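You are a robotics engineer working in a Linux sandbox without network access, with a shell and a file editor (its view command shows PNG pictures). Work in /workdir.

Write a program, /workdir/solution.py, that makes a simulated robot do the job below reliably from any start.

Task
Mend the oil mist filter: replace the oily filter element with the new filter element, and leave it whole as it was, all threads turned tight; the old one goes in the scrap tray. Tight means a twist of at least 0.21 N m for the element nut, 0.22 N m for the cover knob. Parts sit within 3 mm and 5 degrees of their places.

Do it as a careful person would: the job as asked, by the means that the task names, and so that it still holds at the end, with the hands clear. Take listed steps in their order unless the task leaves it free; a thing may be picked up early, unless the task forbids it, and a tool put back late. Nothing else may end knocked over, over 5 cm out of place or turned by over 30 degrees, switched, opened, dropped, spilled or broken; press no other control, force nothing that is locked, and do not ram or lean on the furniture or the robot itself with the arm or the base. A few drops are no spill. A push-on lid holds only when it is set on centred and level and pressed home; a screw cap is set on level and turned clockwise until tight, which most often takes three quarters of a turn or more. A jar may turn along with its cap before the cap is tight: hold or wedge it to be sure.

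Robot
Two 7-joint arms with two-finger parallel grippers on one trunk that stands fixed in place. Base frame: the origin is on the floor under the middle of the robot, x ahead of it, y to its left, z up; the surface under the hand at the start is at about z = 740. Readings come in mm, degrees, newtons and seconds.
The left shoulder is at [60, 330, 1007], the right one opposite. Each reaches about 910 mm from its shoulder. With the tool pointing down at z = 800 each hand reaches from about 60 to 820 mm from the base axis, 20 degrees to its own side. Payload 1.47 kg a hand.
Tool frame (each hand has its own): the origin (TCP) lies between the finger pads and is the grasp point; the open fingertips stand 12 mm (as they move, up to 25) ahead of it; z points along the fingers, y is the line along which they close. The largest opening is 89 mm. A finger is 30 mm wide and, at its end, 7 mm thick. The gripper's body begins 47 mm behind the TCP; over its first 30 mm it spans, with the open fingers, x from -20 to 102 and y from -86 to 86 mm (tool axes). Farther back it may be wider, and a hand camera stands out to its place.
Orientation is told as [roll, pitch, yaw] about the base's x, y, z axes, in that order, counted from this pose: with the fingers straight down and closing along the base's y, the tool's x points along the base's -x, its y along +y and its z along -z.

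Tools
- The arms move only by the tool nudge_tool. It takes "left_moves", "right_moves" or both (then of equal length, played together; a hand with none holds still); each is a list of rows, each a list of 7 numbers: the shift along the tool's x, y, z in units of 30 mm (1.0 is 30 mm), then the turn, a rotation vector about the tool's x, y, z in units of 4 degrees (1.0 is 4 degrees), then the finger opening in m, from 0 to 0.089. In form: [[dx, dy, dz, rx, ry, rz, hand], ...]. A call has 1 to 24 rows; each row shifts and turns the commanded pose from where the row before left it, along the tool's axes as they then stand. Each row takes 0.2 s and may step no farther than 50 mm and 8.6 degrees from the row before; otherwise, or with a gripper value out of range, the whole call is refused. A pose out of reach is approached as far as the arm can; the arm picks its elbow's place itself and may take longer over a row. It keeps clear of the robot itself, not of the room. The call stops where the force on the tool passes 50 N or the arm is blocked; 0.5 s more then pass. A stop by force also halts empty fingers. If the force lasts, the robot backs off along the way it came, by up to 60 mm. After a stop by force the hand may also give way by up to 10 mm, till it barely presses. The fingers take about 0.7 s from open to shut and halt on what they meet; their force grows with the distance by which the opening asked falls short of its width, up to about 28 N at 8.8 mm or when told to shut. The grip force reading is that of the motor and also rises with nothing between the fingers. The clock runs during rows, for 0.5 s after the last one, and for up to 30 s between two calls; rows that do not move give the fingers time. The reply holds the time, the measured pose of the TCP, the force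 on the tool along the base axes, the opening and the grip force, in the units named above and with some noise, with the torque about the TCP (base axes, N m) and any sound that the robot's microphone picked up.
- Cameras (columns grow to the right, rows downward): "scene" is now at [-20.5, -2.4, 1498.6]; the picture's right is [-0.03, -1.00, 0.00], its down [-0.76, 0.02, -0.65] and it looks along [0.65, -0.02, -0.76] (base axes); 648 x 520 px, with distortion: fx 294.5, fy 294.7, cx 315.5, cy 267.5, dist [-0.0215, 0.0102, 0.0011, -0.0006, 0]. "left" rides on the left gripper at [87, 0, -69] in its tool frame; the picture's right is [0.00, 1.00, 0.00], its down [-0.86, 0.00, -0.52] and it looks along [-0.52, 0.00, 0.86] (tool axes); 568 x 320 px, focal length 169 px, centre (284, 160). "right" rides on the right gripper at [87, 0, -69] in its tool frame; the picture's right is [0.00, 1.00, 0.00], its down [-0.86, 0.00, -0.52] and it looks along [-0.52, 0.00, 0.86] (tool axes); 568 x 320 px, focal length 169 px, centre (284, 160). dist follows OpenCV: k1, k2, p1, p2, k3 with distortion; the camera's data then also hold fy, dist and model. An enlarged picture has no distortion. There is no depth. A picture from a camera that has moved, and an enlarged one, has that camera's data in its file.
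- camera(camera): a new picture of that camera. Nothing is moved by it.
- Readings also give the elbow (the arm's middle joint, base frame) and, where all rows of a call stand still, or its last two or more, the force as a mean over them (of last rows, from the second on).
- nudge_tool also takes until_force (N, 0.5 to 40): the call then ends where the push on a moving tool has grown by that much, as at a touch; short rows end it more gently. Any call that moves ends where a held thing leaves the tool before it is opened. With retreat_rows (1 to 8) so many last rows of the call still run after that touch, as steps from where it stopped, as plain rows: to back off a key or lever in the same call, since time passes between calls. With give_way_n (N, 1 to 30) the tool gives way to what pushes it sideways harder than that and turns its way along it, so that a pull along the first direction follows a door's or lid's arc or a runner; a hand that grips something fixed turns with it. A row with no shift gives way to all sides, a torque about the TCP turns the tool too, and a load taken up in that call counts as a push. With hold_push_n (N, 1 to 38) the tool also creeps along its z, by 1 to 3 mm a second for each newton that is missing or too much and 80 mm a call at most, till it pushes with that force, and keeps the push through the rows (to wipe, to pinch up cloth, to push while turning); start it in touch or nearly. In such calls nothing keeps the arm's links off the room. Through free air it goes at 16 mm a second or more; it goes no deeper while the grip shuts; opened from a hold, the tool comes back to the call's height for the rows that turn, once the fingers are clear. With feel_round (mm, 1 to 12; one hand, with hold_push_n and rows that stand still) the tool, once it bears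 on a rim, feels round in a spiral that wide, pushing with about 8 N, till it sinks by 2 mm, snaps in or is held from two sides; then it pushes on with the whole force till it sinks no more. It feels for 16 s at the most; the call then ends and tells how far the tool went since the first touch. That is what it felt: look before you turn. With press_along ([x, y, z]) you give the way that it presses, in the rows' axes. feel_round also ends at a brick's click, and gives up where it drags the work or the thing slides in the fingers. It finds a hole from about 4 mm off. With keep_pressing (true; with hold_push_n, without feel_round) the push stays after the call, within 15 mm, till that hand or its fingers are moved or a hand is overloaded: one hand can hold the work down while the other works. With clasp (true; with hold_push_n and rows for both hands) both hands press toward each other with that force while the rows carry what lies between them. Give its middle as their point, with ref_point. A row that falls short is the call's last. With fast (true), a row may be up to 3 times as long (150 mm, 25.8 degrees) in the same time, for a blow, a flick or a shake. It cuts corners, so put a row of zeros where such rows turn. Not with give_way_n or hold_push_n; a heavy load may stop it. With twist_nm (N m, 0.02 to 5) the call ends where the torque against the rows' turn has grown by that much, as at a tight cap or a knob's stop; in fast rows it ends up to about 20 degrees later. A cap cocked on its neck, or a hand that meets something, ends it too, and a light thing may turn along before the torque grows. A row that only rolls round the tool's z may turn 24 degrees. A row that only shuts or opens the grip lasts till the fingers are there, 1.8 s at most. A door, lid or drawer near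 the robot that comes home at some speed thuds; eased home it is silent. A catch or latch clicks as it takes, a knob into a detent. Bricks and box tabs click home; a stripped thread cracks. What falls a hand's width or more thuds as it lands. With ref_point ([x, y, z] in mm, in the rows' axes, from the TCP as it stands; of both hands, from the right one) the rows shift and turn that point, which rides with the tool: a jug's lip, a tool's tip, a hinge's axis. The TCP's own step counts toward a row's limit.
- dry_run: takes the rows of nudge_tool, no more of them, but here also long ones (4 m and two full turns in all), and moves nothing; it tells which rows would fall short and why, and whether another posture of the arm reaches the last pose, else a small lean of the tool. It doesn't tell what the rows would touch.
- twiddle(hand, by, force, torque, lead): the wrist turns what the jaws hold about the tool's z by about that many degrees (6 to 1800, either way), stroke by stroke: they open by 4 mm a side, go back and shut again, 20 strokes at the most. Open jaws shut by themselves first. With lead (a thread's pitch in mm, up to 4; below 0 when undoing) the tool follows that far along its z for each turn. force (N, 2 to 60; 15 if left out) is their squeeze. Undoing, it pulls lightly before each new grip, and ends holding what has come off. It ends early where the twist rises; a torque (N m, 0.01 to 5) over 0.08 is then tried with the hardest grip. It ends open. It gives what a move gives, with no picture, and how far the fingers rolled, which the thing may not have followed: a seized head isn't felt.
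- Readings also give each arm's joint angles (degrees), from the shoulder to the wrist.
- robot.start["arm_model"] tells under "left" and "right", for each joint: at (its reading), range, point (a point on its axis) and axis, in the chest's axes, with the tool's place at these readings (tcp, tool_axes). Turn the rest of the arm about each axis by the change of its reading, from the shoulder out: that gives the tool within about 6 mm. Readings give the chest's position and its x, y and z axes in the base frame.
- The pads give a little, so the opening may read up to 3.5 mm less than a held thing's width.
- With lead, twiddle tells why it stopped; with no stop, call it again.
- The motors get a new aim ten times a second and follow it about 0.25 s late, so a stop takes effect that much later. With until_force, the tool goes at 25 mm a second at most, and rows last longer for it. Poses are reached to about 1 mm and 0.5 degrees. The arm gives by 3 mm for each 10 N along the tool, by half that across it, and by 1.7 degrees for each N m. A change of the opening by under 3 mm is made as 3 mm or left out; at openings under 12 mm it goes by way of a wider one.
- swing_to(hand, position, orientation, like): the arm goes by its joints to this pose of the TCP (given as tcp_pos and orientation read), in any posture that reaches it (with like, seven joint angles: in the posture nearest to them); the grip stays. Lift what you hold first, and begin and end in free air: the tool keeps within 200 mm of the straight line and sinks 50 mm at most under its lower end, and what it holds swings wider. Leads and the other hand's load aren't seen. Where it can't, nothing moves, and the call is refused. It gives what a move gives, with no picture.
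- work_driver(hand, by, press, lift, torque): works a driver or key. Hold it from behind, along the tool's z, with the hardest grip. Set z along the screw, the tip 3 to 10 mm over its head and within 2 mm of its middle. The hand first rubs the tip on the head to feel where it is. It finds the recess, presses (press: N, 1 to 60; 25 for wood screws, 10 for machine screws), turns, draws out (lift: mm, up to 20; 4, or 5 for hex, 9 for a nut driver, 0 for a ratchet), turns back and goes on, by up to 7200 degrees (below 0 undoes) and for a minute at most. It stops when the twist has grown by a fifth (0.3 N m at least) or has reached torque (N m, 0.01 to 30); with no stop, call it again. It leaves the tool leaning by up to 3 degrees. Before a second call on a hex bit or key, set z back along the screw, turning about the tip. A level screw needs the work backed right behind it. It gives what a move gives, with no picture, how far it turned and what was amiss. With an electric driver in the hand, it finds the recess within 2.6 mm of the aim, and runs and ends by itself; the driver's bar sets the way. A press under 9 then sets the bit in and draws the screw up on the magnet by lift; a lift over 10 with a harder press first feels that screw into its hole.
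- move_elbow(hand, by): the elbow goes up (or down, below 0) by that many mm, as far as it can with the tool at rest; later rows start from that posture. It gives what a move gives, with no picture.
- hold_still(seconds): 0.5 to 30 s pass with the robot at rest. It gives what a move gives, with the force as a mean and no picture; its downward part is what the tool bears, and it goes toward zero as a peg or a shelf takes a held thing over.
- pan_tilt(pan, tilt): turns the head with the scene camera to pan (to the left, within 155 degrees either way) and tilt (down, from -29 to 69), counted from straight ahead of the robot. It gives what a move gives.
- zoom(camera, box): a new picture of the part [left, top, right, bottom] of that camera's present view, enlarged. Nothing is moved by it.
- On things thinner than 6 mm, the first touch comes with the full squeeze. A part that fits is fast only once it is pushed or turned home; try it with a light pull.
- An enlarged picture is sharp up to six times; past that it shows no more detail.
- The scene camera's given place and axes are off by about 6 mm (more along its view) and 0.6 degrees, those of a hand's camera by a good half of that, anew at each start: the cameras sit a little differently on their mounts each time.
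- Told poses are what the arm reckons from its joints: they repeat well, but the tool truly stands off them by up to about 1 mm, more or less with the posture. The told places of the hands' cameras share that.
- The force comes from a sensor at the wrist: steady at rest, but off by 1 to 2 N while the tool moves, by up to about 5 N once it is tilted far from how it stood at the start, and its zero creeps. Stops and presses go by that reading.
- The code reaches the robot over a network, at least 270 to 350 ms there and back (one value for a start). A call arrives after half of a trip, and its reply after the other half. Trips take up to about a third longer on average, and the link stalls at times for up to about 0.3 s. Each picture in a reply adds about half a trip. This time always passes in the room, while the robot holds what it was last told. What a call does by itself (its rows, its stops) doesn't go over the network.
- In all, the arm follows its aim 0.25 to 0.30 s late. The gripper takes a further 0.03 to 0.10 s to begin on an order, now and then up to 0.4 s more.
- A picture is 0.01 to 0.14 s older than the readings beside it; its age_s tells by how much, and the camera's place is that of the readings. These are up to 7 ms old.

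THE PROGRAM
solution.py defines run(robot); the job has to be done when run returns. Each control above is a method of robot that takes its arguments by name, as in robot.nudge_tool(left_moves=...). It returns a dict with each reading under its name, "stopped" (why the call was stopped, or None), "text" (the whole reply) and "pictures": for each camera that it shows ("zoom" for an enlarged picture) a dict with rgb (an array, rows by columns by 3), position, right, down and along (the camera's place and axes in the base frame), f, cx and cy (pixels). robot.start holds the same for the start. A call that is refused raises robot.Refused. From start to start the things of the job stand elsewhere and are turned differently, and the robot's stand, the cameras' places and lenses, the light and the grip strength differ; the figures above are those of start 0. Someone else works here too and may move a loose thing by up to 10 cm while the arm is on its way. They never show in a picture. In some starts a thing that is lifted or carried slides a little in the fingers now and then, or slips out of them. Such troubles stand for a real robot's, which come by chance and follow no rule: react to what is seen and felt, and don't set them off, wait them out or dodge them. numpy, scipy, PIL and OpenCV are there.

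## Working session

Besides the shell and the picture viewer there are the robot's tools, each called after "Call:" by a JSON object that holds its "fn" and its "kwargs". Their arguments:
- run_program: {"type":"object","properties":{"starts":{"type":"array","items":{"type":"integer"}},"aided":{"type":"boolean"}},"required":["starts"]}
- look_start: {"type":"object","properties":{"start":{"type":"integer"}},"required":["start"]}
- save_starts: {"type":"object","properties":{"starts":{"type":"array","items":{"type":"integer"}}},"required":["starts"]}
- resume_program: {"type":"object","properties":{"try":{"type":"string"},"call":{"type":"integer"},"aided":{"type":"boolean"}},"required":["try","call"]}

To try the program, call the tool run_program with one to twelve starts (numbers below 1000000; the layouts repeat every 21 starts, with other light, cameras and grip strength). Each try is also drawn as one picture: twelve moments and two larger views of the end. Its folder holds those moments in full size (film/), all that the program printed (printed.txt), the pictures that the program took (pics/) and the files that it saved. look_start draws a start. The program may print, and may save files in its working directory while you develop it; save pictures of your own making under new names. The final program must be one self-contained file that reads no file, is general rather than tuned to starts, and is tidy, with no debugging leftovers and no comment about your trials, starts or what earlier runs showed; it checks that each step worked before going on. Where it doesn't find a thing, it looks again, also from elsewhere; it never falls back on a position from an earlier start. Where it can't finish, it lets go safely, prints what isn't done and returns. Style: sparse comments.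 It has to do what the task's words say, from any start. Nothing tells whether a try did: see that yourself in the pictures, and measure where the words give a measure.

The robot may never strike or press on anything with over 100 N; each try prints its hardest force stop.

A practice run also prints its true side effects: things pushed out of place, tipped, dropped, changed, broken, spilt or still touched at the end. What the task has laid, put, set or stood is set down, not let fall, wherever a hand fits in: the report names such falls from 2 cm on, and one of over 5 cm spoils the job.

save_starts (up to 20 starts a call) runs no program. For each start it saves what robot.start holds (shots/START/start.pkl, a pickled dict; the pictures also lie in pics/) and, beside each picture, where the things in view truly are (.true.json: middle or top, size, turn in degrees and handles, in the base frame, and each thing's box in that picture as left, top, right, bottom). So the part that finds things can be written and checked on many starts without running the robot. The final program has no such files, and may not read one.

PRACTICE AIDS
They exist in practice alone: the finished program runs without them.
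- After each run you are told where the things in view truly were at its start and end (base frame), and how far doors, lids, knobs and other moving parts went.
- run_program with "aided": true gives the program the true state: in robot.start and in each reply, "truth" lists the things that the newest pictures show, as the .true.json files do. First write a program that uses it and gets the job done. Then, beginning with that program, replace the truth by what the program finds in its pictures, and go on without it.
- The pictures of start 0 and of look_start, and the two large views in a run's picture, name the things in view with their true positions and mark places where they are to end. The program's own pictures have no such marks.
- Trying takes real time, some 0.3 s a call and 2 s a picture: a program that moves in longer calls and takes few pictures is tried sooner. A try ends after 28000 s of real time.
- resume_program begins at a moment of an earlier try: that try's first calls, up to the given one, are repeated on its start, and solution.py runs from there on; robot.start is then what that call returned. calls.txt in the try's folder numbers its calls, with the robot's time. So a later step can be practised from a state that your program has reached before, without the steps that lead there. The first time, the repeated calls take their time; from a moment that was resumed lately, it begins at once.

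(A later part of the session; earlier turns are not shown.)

```bash
cd /workdir && cat src/h_job.py; cat dev/wrap.py
```

```text
class Mover:
    """Moves one arm at a time over the bench, and picks up and puts down parts."""

    def __init__(self, robot):
        self.left, self.right = Arm(robot, 'left'), Arm(robot, 'right')
        self.arm, self.bench = None, None

    def use(self, arm):
        if arm is not self.arm:
            (self.right if arm is self.left else self.left).retire()
            self.arm = arm
            arm.swing_home()
            arm.white = board_colour(arm.look())

    def hover(self, tool):
        """The pose straight over this one that just clears everything near it."""
        return raised(tool, max(20 - clearance(self.bench.relief(margin=25), tool, self.arm.points()), 0))

    def route(self, goal):
        """Waypoints from the hand's pose to over the goal, at heights that clear everything between."""
        arm, stops, route = self.arm, [self.arm.aim, goal], []
        relief, points = self.bench.relief(margin=15), arm.points()
        if norm((goal.at - arm.aim.at)[:2]) > 30:
            relief = np.maximum(relief, BOARD + 85)
        if abs(arm.spin(goal) - arm.spin(arm.aim)) > 160:
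            middle = between(*stops, 0.5).at
            stops.insert(1, Tool(middle, facing(arm.bearing(middle))))
        for a, b in zip(stops, stops[1:]):
            path = [between(a, b, share) for share in np.linspace(0, 1, 33)]
            needs = [tool.at[2] + max(16 - clearance(relief, tool, points), 0) for tool in path]
            heights = np.array([max(needs[max(k - 4, 0):k + 5]) for k in range(0, 33, 4)])
            route += [raised(path[4 * k], heights[k] - path[4 * k].at[2]) for k in taut(heights)]
        return route

    def travel(self, goal):
        """Goes to the goal; near the board it feels its way, as things there may have been moved."""
        arm, route = self.arm, self.route(goal)
        lowest = goal.at[2] + (arm.points() @ goal.axes[2]).min()
        spare = np.clip(BOARD + 100 - lowest, 0, route[-1].at[2] - goal.at[2])
        arm.move(*route, raised(goal, spare), step=30 if arm.held else 45)
        if spare > 1 and arm.feel(goal.at[2], step=5):
            raise Trouble('something is in the way')

    def unwind(self):
        """Gives the arm its usual posture again after its wrist has gone through straight."""
        if self.arm.wound:
            self.travel(self.arm.home)
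            self.arm.swing_home()

    def vantage(self, point, side=0.0, back=50.0, height=200.0):
        """A pose from which the hand's camera sees the point."""
        arm = self.arm
        out = heading(arm.bearing(point))
        at = point - back * out + side * np.cross(UP, out) + height * UP
        away = norm((at - arm.shoulder)[:2])
        at += (np.clip(away, 300, 720) - away) * heading(arm.bearing(at))
        return self.hover(Tool(at, facing(arm.bearing(at), 25)))

    def easy_bearing(self, at, tilt):
        """The bearing at which the arm best works at this point with this tilt."""
        arm = self.arm
        return min(arm.bearing(at) + np.arange(-60, 61, 15), key=lambda bearing: (
            arm.strain(Tool(at, facing(bearing, tilt))) + abs(wrap(bearing - facing_of(arm.aim))) / 40))

    def choose_grasp(self, part, pose, working):
        """The best grasp that is clear of other things and in reach, or None."""
        arm, relief, refused = self.arm, self.bench.relief(without=part), []
        options = grasps(arm, part, pose, working)
        for gap in (part.gap, part.gap - 8):
            points = hand_points(gap, 2 * part.radius)
            for _, tool, grip in options:
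                if len(refused) > 12 or clearance(relief, tool, points) < 0 or any(tool.axes is r for r in refused):
                    continue
                if arm.reaches([*self.route(tool), tool]):
                    return Grasp(tool, grip, gap)
                refused.append(tool.axes)
        return None

    def reach_round(self, grasp):
        """Brings the open fingers down round a part."""
        arm, z = self.arm, grasp.tool.at[2]
        arm.gap = min(grasp.gap, 89)
        self.travel(self.hover(grasp.tool))
        if arm.feel(z) and arm.tool.at[2] > z + 3.5:
            raise Trouble('the fingers met something on the way to it')
        arm.settle(raised(grasp.tool, max(arm.aim.at[2] - z, 0)), 0.7)

    def lift(self):
        arm = self.arm
        top = self.hover(arm.aim).at[2]
        if arm.feel(arm.aim.at[2] + 8, step=2, force=8) or arm.feel(max(top, arm.aim.at[2] + 1), step=5, force=8):
            raise Trouble('it is stuck')

    def pick(self, part, grasp):
        self.reach_round(grasp)
        self.arm.shut_on(part, grasp.grip)
        del self.bench.poses[part]
        self.lift()
        self.unwind()

    def resting(self, spot, bearing):
        """The tool that stands the held part on the spot, or lays it there if it cannot stand."""
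        arm = self.arm
        axes = facing(bearing, upright_lean(pitch_of(arm.grip))[1])
        tool = holding(spot, axes, arm.grip)
        return raised(tool, spot[2] - tool.at[2] - (arm.points() @ axes[2]).min())

    def choose_place(self, spots, costs):
        arm, relief = self.arm, self.bench.relief(margin=5)
        points = np.vstack([arm.points(), hand_points(min(arm.held.gap, 89))])
        options = [(costs[k], spots[k], arm.bearing(spots[k]) + spin) for k in np.argsort(costs)[:120]
                   for spin in (0, 30, -30, 60, -60, 90, -90)]
        options = [(cost + arm.strain(tool), spot, bearing, tool) for cost, spot, bearing in options
                   for tool in [self.resting(spot, bearing)]]
        clear = (option for option in sorted(options, key=lambda option: option[0])
                 if option[0] < np.inf and clearance(relief, option[3], points) > -1)
        for _, (_, spot, bearing, tool) in zip(range(12), clear):
            if arm.reaches([*self.route(tool), tool]):
                return spot, bearing
        raise Trouble('there is no place to put it')

    def put_down(self, spots, costs):
        """Sets the held part down on one of the spots, and tells whether the floor was where it should be."""
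        arm, part = self.arm, self.arm.held
        spot, bearing = self.choose_place(spots, costs)
        self.travel(self.hover(self.resting(spot, bearing)))
        arm.measure_grip()
        tool = self.resting(spot, bearing)
        self.travel(self.hover(tool))
        touched = arm.feel(tool.at[2] + 8, step=5) or arm.feel(tool.at[2] - 20, step=2.5)
        if not touched or arm.tool.at[2] > tool.at[2] + 16:
            self.bench.bare &= norm((BENCH - spot)[..., :2]) > 50
            self.lift()
            return False
        centre, axis = carried(tool, arm.grip)
        self.bench.poses[part] = Pose(np.array([*centre[:2], spot[2] + part.depth(axis[2])]), snapped(part, axis))
        arm.release(part.gap)
        arm.move(self.hover(arm.aim), step=25)
        return True

    def park(self):
        for _ in range(3):
            part = self.arm.held
            standing = upright_lean(pitch_of(self.arm.grip))[0] != 90
            spots, costs = self.bench.free_spots(12 + (part.girth if standing else part.size + 10))
            if self.put_down(spots, costs + np.maximum(norm((spots - self.left.shoulder)[:, :2]) - 600, 0) / 3):
                return
        raise Trouble('it could not be set down')

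    def let_go(self):
        """Lowers what the hand holds onto whatever is under it, opens the hand and takes it up."""
        arm = self.arm
        try:
            if arm.held:
                arm.feel(TABLE)
        except Slipped:
            pass
        arm.release(max(arm.opening + 16, 60))
        arm.play(arm.rows([raised(arm.aim, max(980 - arm.aim.at[2], 0))], 25))


class Finder(Mover):
    """Keeps the knowledge of the bench up to date by looking."""

    def survey(self):
        """Finds the filter, board, tray and new element, and calibrates the left camera on the knob."""
        self.use(self.left)
        arm, places = self.left, grid(np.arange(350, 900, 3.0), np.arange(-300, 600, 3.0), [BOARD])
        filter_at = board = tray = None
        for x, y in ((520, 132), (440, 250), (540, -20), (580, 330)):
            at = np.array([x, y, 1070])
            arm.move(Tool(at, facing(arm.bearing(at), 35)), rest=1)
            view = arm.look_wide()
            if filter_at is None:
                scores = match([view], FILTER_SHAPE, places, np.tile(UP, (len(places), 1)), 2)
                filter_at = places[scores.argmax()] if scores.max() > 0.12 else None
            if filter_at is not None:
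                board, tray = board or find_board(view, filter_at), tray or find_tray(view)
            if board and tray:
                break
        else:
            raise Trouble('the filter, its board or the scrap tray is not to be seen')
        bench = self.bench = Bench(filter_at, board, tray, find_bare(view))
        bench.mask(view, NEW)
        for pose in resting_poses(view, NEW, bench.floor_points(), 1):
            bench.poses[NEW] = Pose(pose.centre, snapped(NEW, pose.axis))
        self.travel(self.vantage(filter_at + [0, 180, 0], back=170, height=300))
        bench.bare |= find_bare(arm.look())
        self.calibrate_camera()

    def calibrate_camera(self):
        arm, bench = self.left, self.bench
        for _ in range(3):
            knob, bearing = bench.seat(KNOB).centre, arm.bearing(bench.filter_at)
            self.travel(self.vantage(knob, back=90, height=130))
            views = [arm.look(knob - 28 * UP, 130)]
            arm.move(Tool(knob + 57 * UP, facing(bearing)))
            for angle in (0, 120, -240):
                arm.play(arm.roll_rows(angle) + arm.rest_rows(1))
                views.append(arm.look(knob, 80))
            filter_at, mount, score = calibrate(views, bench.filter_at)
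            if score > 0.1:
                arm.mount = mount
                bench.move_filter(filter_at)
                arm.play(arm.roll_rows(120))
                return
        raise Trouble('the cover knob cannot be made out')

    def locate_filter(self):
        """Looks straight down on the filter, which is loose and may have shifted, and returns that view."""
        arm, bench = self.arm, self.bench
        stack = sorted(bench.stack(), key=lambda part: -part.seat)
        shape = HOUSING_SHAPE if KNOB in stack else HOUSING_SHAPE + ROD_SHAPE
        for part in stack[:1]:
            shape += part.shape.raised(bench.poses[part].centre[2] - bench.filter_at[2])
        tilt = pitch_of(arm.grip) if arm.held else stack[0].tilt if stack else 0
        for reach, enough in ((10, 0.33), (120, 0.14), (10, 0.22)):
            bearing = self.easy_bearing(bench.filter_at + 115 * UP, tilt)
            over, out = self.hover(Tool(bench.filter_at, facing(bearing, tilt))), heading(bearing)
            back = max(over.axes @ CAMERA.at @ out - 10, 70 if arm.held else 0)
            self.travel(Tool(over.at - back * out, over.axes))
            view = arm.look(bench.filter_at + 90 * UP, 100 + 2 * reach)
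            if arm.held:
                view.hide(part_points(arm.held, carried(arm.tool, arm.grip)))
            near = best_upright([view], shape, bench.filter_at, reach, 1 + reach / 60)[0]
            pose = fit_pose([view], shape, Pose(near, UP), (2, 2, 0.01), 0.01)
            if score_of([view], HOUSING_SHAPE, pose) > enough:
                bench.move_filter(pose.centre)
                if reach == 10:
                    return view
        raise Trouble('the housing cannot be made out')

    def locate_tray(self):
        arm, bench = self.arm, self.bench
        for side, back in ((0, 140), (100, 220), (-100, 220), (0, 20)):
            self.travel(self.vantage(bench.tray.centre, side, back, 230))
            tray = find_tray(arm.look())
            if tray:
                bench.tray = tray
                return
        raise Trouble('the scrap tray is not to be seen')

    def confirm(self, part, pose):
        """Looks whether the part is still at or close to this pose, and returns its pose if so."""
        arm, bench = self.arm, self.bench
        if bench.on_rod(pose):
            view, pose = self.locate_filter(), bench.poses[part]
        else:
            grasp = bench.stands(part, pose) and self.choose_grasp(part, pose, True)
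            if not grasp:
                self.travel(self.vantage(pose.centre))
                return self.examine(part, pose.centre)
            arm.gap = min(grasp.gap, 89)
            self.travel(self.hover(grasp.tool))
            view = arm.look(pose.centre, 60 + 2 * part.size)
            near = best_upright([view], part.shape, pose.centre, 14, 1.0)[0]
            pose = Pose(fit_pose([view], part.shape, Pose(near, UP), (2, 2, 0.01), 0.01).centre, UP)
        return pose if score_of([view], part.shape, pose) > 0.22 else None

    def examine(self, part, near):
        """Looks from here and from two more places for the part in any pose near the point."""
        arm, bench, size = self.arm, self.bench, 110 + part.size
        rise = min(150, BOARD + 215 - near[2]) if norm((near - bench.filter_at)[:2]) < 110 else 25
        views = [arm.look(near, size)]
        pose = any_pose(views, part, near, rise)
        if score_of(views, part.shape, pose) < 0.15:
            return None
        for side in (-70, 70):
            self.travel(self.vantage(pose.centre, side, height=max(970 - pose.centre[2], 130)))
            views.append(arm.look(pose.centre, size))
        centre, axis = pose = any_pose(views, part, near, rise)
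        if score_of(views, part.shape, pose) < 0.18:
            return None
        pose = Pose(centre, snapped(part, axis))
        if bench.stands(part, Pose(centre, np.abs(pose.axis))):
            centre[2] = bench.floor(centre) + part.half
        return pose

    def search(self, part):
        arm, bench = self.arm, self.bench
        arm.gap = 89
        for shift in ((0, 0), (0, 250), (0, -250), (130, 0), (-170, 0), (-170, -300), (-170, 300)):
            tool = self.vantage(bench.filter_at + [*shift, 0], back=90, height=290)
            self.travel(tool)
            view = arm.look_wide()
            bench.mask(view, part)
            nears = [pose.centre for pose in resting_poses(view, part, bench.floor_points(), 3)]
            if not any(shift):
                nears.insert(min(len(nears), 1), bench.seat(part).centre)
            for near in nears:
                self.travel(tool)
                pose = self.examine(part, near)
                if pose:
                    return pose
        raise Lost('it is not to be found')

    def find(self, part):
        self.unwind()
        self.use(self.left)
        pose = self.bench.poses.get(part)
        pose = pose and self.confirm(part, pose)
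        if not pose:
            self.bench.poses.pop(part, None)
            pose = self.search(part)
        self.bench.poses[part] = pose
        return pose


class Job(Finder):
    """The steps of the job. Each acts once on where its part is seen, and tells whether nothing was left to do."""

    def __init__(self, robot):
        super().__init__(robot)
        self.seated, self.tight = set(), set()

    def achieve(self, step, part):
        for _ in range(14):
            try:
                if step(part, self.find(part)):
                    return
            except Lost:
                raise
            except (Trouble, self.arm.robot.Refused) as trouble:
                print(f'{part.name}: {trouble}')
                self.let_go()
        raise Trouble('it keeps going wrong')

    def remove(self, part, pose):
        bench = self.bench
        if bench.on_rod(pose):
            self.take_off(part, pose)
            self.park()
        elif bench.stands(part, pose) and not bench.in_tray(pose) and self.choose_grasp(part, pose, True):
            return True
        else:
            self.stand_up(part, pose)
        return False

    def scrap(self, part, pose):
        bench = self.bench
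        if not bench.on_rod(pose):
            self.locate_tray()
            if bench.in_tray(pose):
                return True
        if self.take(part, pose):
            self.locate_tray()
            offsets = grid((0, -15, 15), (0, -8, 8), [4 - bench.tray.half[2]])
            if not self.put_down(bench.tray.centre + offsets @ bench.tray.axes.T, norm(offsets[:, :2])):
                self.park()
        return False

    def fit(self, part, pose):
        if not self.bench.on_rod(pose):
            self.seated.discard(part)
            if self.take(part, pose) and not self.put_on_rod(part):
                self.lift()
                self.park()
        elif part not in self.seated:
            self.remove(part, pose)
        elif part.thread and part not in self.tight:
            self.tighten(part)
        else:
            return True
        return False

    def take(self, part, pose):
        """Takes the part in its working grip and returns True, or else works towards making that possible."""
        grasp = pose.axis[2] == 1 and self.choose_grasp(part, pose, True)
        if grasp:
            self.pick(part, grasp)
        else:
            self.stand_up(part, pose)
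        return bool(grasp)

    def stand_up(self, part, pose):
        """Moves a part that lies badly to a free spot, and turns it by up to a quarter towards upright."""
        grasp = self.choose_grasp(part, pose, False)
        if not grasp and grasps(self.right, part, pose, False):
            self.use(self.right)
            self.travel(self.vantage(pose.centre))
            grasp = self.choose_grasp(part, self.examine(part, pose.centre) or pose, False)
        if not grasp:
            raise Trouble('there is no way to grasp it')
        self.pick(part, grasp)
        self.park()

    def screwing_grasp(self, part, centre):
        grip = working_grip(part)
        return Grasp(holding(centre, facing(self.arm.bearing(centre)), grip), grip, part.gap)

    def comes_free(self):
        """Pulls lightly on the held part. If it holds, the hand goes back down."""
        arm, start = self.arm, self.arm.aim
        before = arm.tool.at[2]
        arm.move(raised(start, 4), rest=3)
        if arm.tool.at[2] > before + 2.2:
            return True
        arm.move(start)
        return False

    def wind_back(self, part, wrist):
        """Opens the fingers, rolls the wrist to this angle and grips again. Returns the torque's zero."""
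        arm = self.arm
        arm.held, arm.gap = None, 2 * part.radius + 10
        arm.play(arm.rest_rows(1) + arm.roll_rows(arm.wrist - wrist))
        zero = arm.twist
        arm.shut_on(part, working_grip(part))
        return zero

    def take_off(self, part, pose):
        arm, bench = self.arm, self.bench
        self.seated.discard(part)
        self.tight.discard(part)
        if not part.thread or pose.axis[2] < 1:
            grasp = self.choose_grasp(part, pose, pose.axis[2] == 1) or self.choose_grasp(part, pose, False)
            if not grasp:
                raise Trouble('there is no way to grasp it')
            return self.pick(part, grasp)
        self.reach_round(self.screwing_grasp(part, pose.centre))
        for _ in range(14):
            self.wind_back(part, -150)
            arm.play(arm.roll_rows(-STROKE) + [[0, 0, -LEAD, 0, 0, 0, 0]] + arm.rest_rows(1))
            bench.poses[part] = bench.seat(part, min(bench.rise(part) + LEAD, part.thread))
            if bench.rise(part) > part.thread - 1.5 and self.comes_free():
                del bench.poses[part]
                return self.lift()
        raise Trouble('it does not come off its thread')

    def put_on_rod(self, part):
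        """Lowers the held part onto the rod and starts its thread, if it has one. Tells whether that worked."""
        arm, bench = self.arm, self.bench
        self.locate_filter()
        seat, pitch = bench.seat(part, part.thread).centre, pitch_of(arm.grip)
        bearing = arm.bearing(seat) + 140 if part.thread else self.easy_bearing(seat + part.hold * UP, pitch)
        self.travel(self.hover(holding(seat, facing(bearing, pitch), arm.grip)))
        arm.measure_grip()
        goal = holding(seat, facing(bearing, pitch_of(arm.grip)), arm.grip)
        if abs(pitch_of(arm.grip) - pitch) > 12 or clearance(bench.relief(), goal, hand_points(2 * part.radius)) < -2:
            return False
        if not self.insert(goal, 6 if part.thread else 15) or part.thread and not self.catch_thread():
            return False
        bench.poses[part] = bench.seat(part, max(part.thread - 0.8, 0))
        self.seated.add(part)
        arm.release(part.gap)
        arm.move(self.hover(arm.aim), step=25)
        return True

    def insert(self, goal, lead):
        """Lowers the tool to the goal, aiming afresh `lead` over it. Where it catches on an edge, it tries all round."""
        arm, height, hemmed = self.arm, self.hover(goal).at[2] - goal.at[2], 0
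        zero = arm.force
        for offset in [np.zeros(3), *1.2 * heading(np.arange(0, 720, 144)), *2.4 * heading(np.arange(0, 1080, 135))]:
            tool = Tool(goal.at + offset, goal.axes)
            arm.move(raised(tool, height), rest=2)
            if norm((arm.force - zero)[:2]) > 3.5:
                hemmed += 1
                if hemmed == 3:
                    break
                continue
            arm.settle(raised(tool, height))
            if height <= lead or not arm.feel(goal.at[2] + lead):
                arm.settle(raised(tool, min(lead, height)))
                arm.feel(goal.at[2] - 10, step=2)
            height = arm.tool.at[2] - goal.at[2]
            if height < 2.2:
                return True
            height += 3
            arm.move(raised(arm.aim, 3))
        arm.move(raised(goal, height))
        return False

    def catch_thread(self):
        """Turns the held part about its own axis under a light push, and tells whether its thread took."""
        arm = self.arm
        start = raised(arm.aim, -1.5)
        centre = carried(start, arm.grip).centre
        arm.move(start, *(holding(centre - PITCH * angle / 360 * UP, turn(UP, -angle) @ start.axes, arm.grip)
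                          for angle in range(8, 281, 8)))
        arm.move(raised(arm.aim, 1.5), rest=2)
        return not self.comes_free()

    def tighten(self, part):
        """Screws the part down. One that jams high on its thread, or never gets tight, has to be fitted anew."""
        arm, bench = self.arm, self.bench
        self.reach_round(self.screwing_grasp(part, bench.seat(part, 1).centre))
        for _ in range(13):
            self.wind_back(part, 150)
            stopped = arm.play(arm.roll_rows(STROKE, 12.5), twist_nm=0.15)
            bench.poses[part] = bench.seat(part, max(bench.rise(part) - LEAD, 0))
            if stopped and self.nip_up(part) > TIGHT:
                if bench.rise(part) < 2.5:
                    self.tight.add(part)
                    bench.poses[part] = bench.seat(part)
                break
        if part not in self.tight:
            self.seated.discard(part)
        arm.release(part.gap)
        arm.move(self.hover(arm.aim), step=25)

    def nip_up(self, part):
        """Turns the part in small steps till it is well tight, and returns the highest twist felt at rest."""
        arm, peak = self.arm, 0.0
        zero = self.wind_back(part, arm.wrist + 90 if arm.wrist < -60 else arm.wrist + 15)
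        for step in range(24):
            arm.play(arm.roll_rows(3) + arm.rest_rows(2))
            peak = max(peak, arm.twist - zero)
            if peak > 1.25 * TIGHT or step > 4 and peak < 0.08:
                break
        return peak


def run(robot):
    job = Job(robot)
    steps = [(f'take off the {part.name}', job.remove, part) for part in (KNOB, COVER, NUT, DISC)]
    steps += [(f'put the {OLD.name} in the scrap tray', job.scrap, OLD)]
    steps += [(f'fit the {part.name}', job.fit, part) for part in (NEW, DISC, NUT, COVER, KNOB)]
    try:
        job.survey()
        while steps:
            job.achieve(*steps[0][1:])
            steps.pop(0)
        print('The filter is mended.')
    except (Trouble, robot.Refused) as trouble:
        print(f'Stopped: {trouble}. Not done: ' + '; '.join(step[0] for step in steps) + '.')
        job.let_go()
    job.arm.retire()


# ---------------- practice-only logging ----------------
import pickle, builtins, time, traceback, functools
np.set_printoptions(precision=2, suppress=True, linewidth=250)
_LF = open('log.txt', 'w'); _LOG = []; _TR = {}; _S = dict(depth=0, t=0, job=None, stack=[])
_NAME = {'oily element': 'oily filter element', 'new element': 'new filter element'}
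def _log(*a): builtins.print(f"{_S['t']:6.1f}", ' ' * _S['depth'], *a, file=_LF, flush=True)
def print(*a): builtins.print(f"{_S['t']:.0f}", *a); _log('PRINT', *a)
def _fmt(x):
    if isinstance(x, Part): return x.name
    if isinstance(x, Tool): return f"T{x.at.round(1)} b{bearing_of(x.axes[:, 1]) + 90:.0f} t{np.degrees(np.arcsin(x.axes[2, 0])):.0f}"
    if isinstance(x, Pose): return f"P{x.centre.round(1)} a{x.axis.round(2)}"
    if isinstance(x, Grasp): return f"G({_fmt(x.tool)} {x.grip.centre.round(1)} p{pitch_of(x.grip):.0f} gap{x.gap})"
    if isinstance(x, np.ndarray): return str(x.round(2)) if x.size < 8 else '[..]'
    if isinstance(x, (tuple, list)): return '(' + ' '.join(map(_fmt, x[:4])) + ')'
    if isinstance(x, float): return f'{x:.2f}'
    if isinstance(x, (View, Shape, Arm)) or callable(x): return '.'
    return str(x)
def _truth(part):
    o = _TR.get(_NAME.get(part.name, part.name))
    return f" TRUE {o['centre']} yaw{o['yaw']} tilt{o['tilt']} @{o['t']}" if o else ''
def _trace(owner, name, enter=True):
    fn = getattr(owner, name) if isinstance(owner, type) else owner[name]
    @functools.wraps(fn)
    def g(*a, **k):
        txt = name + ' ' + ' '.join(_fmt(x) for x in a if not isinstance(x, (Mover, Arm)))
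        if enter: _log('>', txt)
        _S['depth'] += 1; _S['stack'].append(name)
        try: r = fn(*a, **k)
        finally: _S['depth'] -= 1; _S['stack'].pop()
        part = [x for x in a if isinstance(x, Part)]
        extra = ''
        if name == 'measure_grip': extra = f" grip{a[0].grip.centre} p{pitch_of(a[0].grip):.1f} world {_fmt(carried(a[0].tool, a[0].grip))}"; part = [a[0].held]
        if name == 'locate_filter': extra = f" {a[0].bench.filter_at} TRUE {_TR.get('mist filter housing', {}).get('centre')}"
        if name in ('settle', 'feel'): extra = f" at {a[0].tool.at.round(1)} f{_S['f']}"
        if r is not None or extra or not enter: _log('<' if enter else '=', name if enter else txt, '->', _fmt(r) + extra + (_truth(part[0]) if part else ''))
        return r
    setattr(owner, name, g) if isinstance(owner, type) else owner.__setitem__(name, g)
for _n in 'survey calibrate_camera locate_filter locate_tray confirm examine search find achieve take_off put_on_rod insert catch_thread tighten nip_up stand_up pick park put_down let_go reach_round lift unwind'.split(): _trace(Job, _n)
for _n in 'choose_grasp choose_place comes_free'.split(): _trace(Job, _n, False)
for _n in 'settle feel measure_grip'.split(): _trace(Arm, _n, False)
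for _n in 'calibrate any_pose resting_poses'.split(): _trace(globals(), _n, False)
_score = score_of
def score_of(views, shape, pose):
    r = _score(views, shape, pose)
    if _S['stack'][-1] != 'any_pose': _log(f'score {r:.2f}', _fmt(pose))
    return r
class _Robot:
    def __init__(s, r): s.r, s.start, s.Refused, s.n = r, r.start, r.Refused, 0
    def __getattr__(s, name):
        def call(**k):
            if name == 'nudge_tool' and 'fault' in globals(): k = fault(k) or k
            r = getattr(s.r, name)(**k); s.n += 1; _S['t'] = r.get('clock', _S['t'])
            if r.get('pictures'):
                for o in r.get('truth') or []: _TR[o['name']] = dict(o, t=_S['t'])
            h = 'right' if 'right_moves' in k or k.get('hand') == 'right' else 'left'
            if name == 'dry_run':
                if 'short' in r['text']: _log('  dry', r['text'][:150])
            elif 'clock' in r:
                _S['f'] = np.array(r.get(h + '_mean force', r[h + '_wrist_force'])).round(1)
                ex = [l[:110] for l in r['text'].split('\n') if not l.startswith(('left', 'right', 'chest', 'head', 'clock'))]
                _log(f" #{s.n} n{len(k.get(h + '_moves', []))}", r[h + '_tcp_pos'], r[h + '_orientation'], 'f', _S['f'], 'tq', r[h + '_torque'][2], 'op', r[h + '_opening'], 'q', np.round(r[h + '_joint angles'][2:]).astype(int).tolist(), *ex)
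            return r
        return call
_view = Arm.view
def _v(self, picture):
    v = _view(self, picture)
    _LOG.append(dict(tag='/'.join(_S['stack'][1:]), t=_S['t'], pic=dict(picture, position=v.told_at, rgb=cv2.imencode('.png', np.clip(picture['rgb'], 0, 255).astype(np.uint8))[1]),
                     p=self.tool.at, R=self.tool.axes, open=self.opening, mount=self.mount, white=self.white, held=self.held and self.held.name, grip=self.grip and tuple(self.grip), truth=list(_TR.values())))
    _log(f'  pic {len(_LOG) - 1}')
    return v
Arm.view = _v
_init = Job.__init__
def _i(self, robot): _init(self, robot); _S['job'] = self
Job.__init__ = _i
_run = run
def run(robot):
    try: _run(_Robot(robot))
    except Exception: _log(traceback.format_exc()); builtins.print(traceback.format_exc()[-600:])
    finally: pickle.dump(_LOG, open('log.pkl', 'wb'))
```

```bash
cd /workdir; ls dev; cat dev/ed.py dev/lg.sh; cat dev/kin.py; ls runs; ls runs/011* | head -30
```

```text
base.py
cal2_006_start0.pkl
cal2_006_start13.pkl
cal2_006_start5.pkl
cal9.pkl
cal_006_start0.pkl
cal_006_start10.pkl
cal_006_start13.pkl
cal_006_start5.pkl
ds.py
dv.py
e1.py
e2.py
e3.py
e4.py
e5.py
e6.py
ed.py
fl.sh
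h1.py
h2.py
h3.py
h4.py
held.py
k2.py
k3.py
kin.py
lg.sh
pose9.pkl
rv.py
show.py
st.py
t1.py
t10.py
t11.py
t2.py
t3.py
t4.py
t5.py
t6.py
t7.py
t8.py
t9.py
vis.py
vis2.py
wrap.py
def sub(p,a,b):
    p='/workdir/src/'+p+'.py';s=open(p).read();assert s.count(a)==1,(p,a,s.count(a));open(p,'w').write(s.replace(a,b))
def cut(p,a,b,new):
    p='/workdir/src/'+p+'.py';s=open(p).read();i=s.index(a);j=s.index(b,i) if b else len(s);open(p,'w').write(s[:i]+new+s[j:])
#!/bin/bash
# lg.sh run from to [v]: log lines in a time window; v keeps the call lines
awk -v a=$2 -v b=$3 '$1>=a && $1<=b' /workdir/runs/$1/log.txt | { [ "$4" = v ] && cat || grep -v -E ' #[0-9]+ n| pic [0-9]'; } | sed -E 's/ +/ /g; s/\[ /[/g; s/ \]/]/g; s/ a\[-?0\. -?0\. 1\.\]//g; s/stopped in row ([0-9]+) \(left hand\): the/STOP\1/; s/force on the tool changed.*/uf/; s/-> None//' | cut -c1-${W:-170}
import numpy as np,pickle
from scipy.spatial.transform import Rotation as Rot
from scipy.optimize import least_squares
s=pickle.load(open('/workdir/shots/0/start.pkl','rb'))
def fk(hand,q):
    m=s['arm_model'][hand]
    R=np.eye(3);t=np.zeros(3);pts=[]
    for p,a,d in zip(m['point'],m['axis'],np.radians(np.array(q)-m['at'])):
        p=np.array(p);a=np.array(a);a=a/np.linalg.norm(a)
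        pts.append(R@p+t)
        Ri=Rot.from_rotvec(a*d).as_matrix()
        t=t+R@(p-Ri@p);R=R@Ri
    c=np.array(s['chest position'])
    return R@np.array(m['tcp'])+t+c,R@np.array(m['tool_axes']).T,np.array(pts)+c
R0=np.diag([-1.,1,-1])
def ori(az,tilt,spin):
    return Rot.from_euler('z',az,degrees=True).as_matrix()@Rot.from_euler('y',-tilt,degrees=True).as_matrix()@Rot.from_euler('z',spin,degrees=True).as_matrix()@R0
def ik(hand,p,R,q0=None):
    m=s['arm_model'][hand];q0=np.array(m['at'] if q0 is None else q0);rg=np.array(m['range'])
    def f(q):
        a,b,_=fk(hand,q)
        return np.r_[a-p,300*Rot.from_matrix(b@R.T).as_rotvec(),0.002*(q-q0)]
    r=least_squares(f,q0,bounds=(rg[:,0],rg[:,1]))
    return r.x,np.linalg.norm(r.fun[:6])
if __name__=='__main__':
    np.set_printoptions(precision=0,suppress=True)
    for p,t in [((590,180,923),0),((690,80,923),0),((690,80,950),0),((690,80,980),0),((690,80,1000),0),((690,80,1000),20),((690,80,1000),30),((845,8,800),30),((845,8,800),40),((845,8,800),45),((817,-60,800),40),((817,-60,800),45),((817,-60,800),55),((729,-124,800),30),((635,-190,800),20),((635,-190,800),30),((635,-190,900),30)]:
        az=np.degrees(np.arctan2(p[1]-330,p[0]-60))
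        q,e=ik('left',np.array(p),ori(az,t,180),[40,0,0,100,0,90,0])
        print(p,t,round(az),q,round(e,1))
002_start0
003_start0
004_start0
005_start0
005_start10
005_start13
006_start0
006_start10
006_start13
006_start5
007_start0
008_start0
008_start1
008_start2
008_start3
008_start4
009_start0
009_start1
009_start10
009_start13
009_start17
009_start18
009_start2
009_start3
009_start5
009_start7
009_start8
009_start9
010_start0
010_start2
010_start5
011_start1
011_start10
011_start11
011_start12
011_start13
011_start14
011_start3
011_start4
011_start6
011_start7
011_start8
011_start9
runs/011_start1:
calls.txt
film
film.png
log.pkl
log.txt
pics
printed.txt
solution.py

runs/011_start10:
calls.txt
film
film.png
log.pkl
log.txt
pics
printed.txt
solution.py

runs/011_start11:
calls.txt
film
film.png
log.pkl
log.txt
pics
printed.txt
solution.py
```

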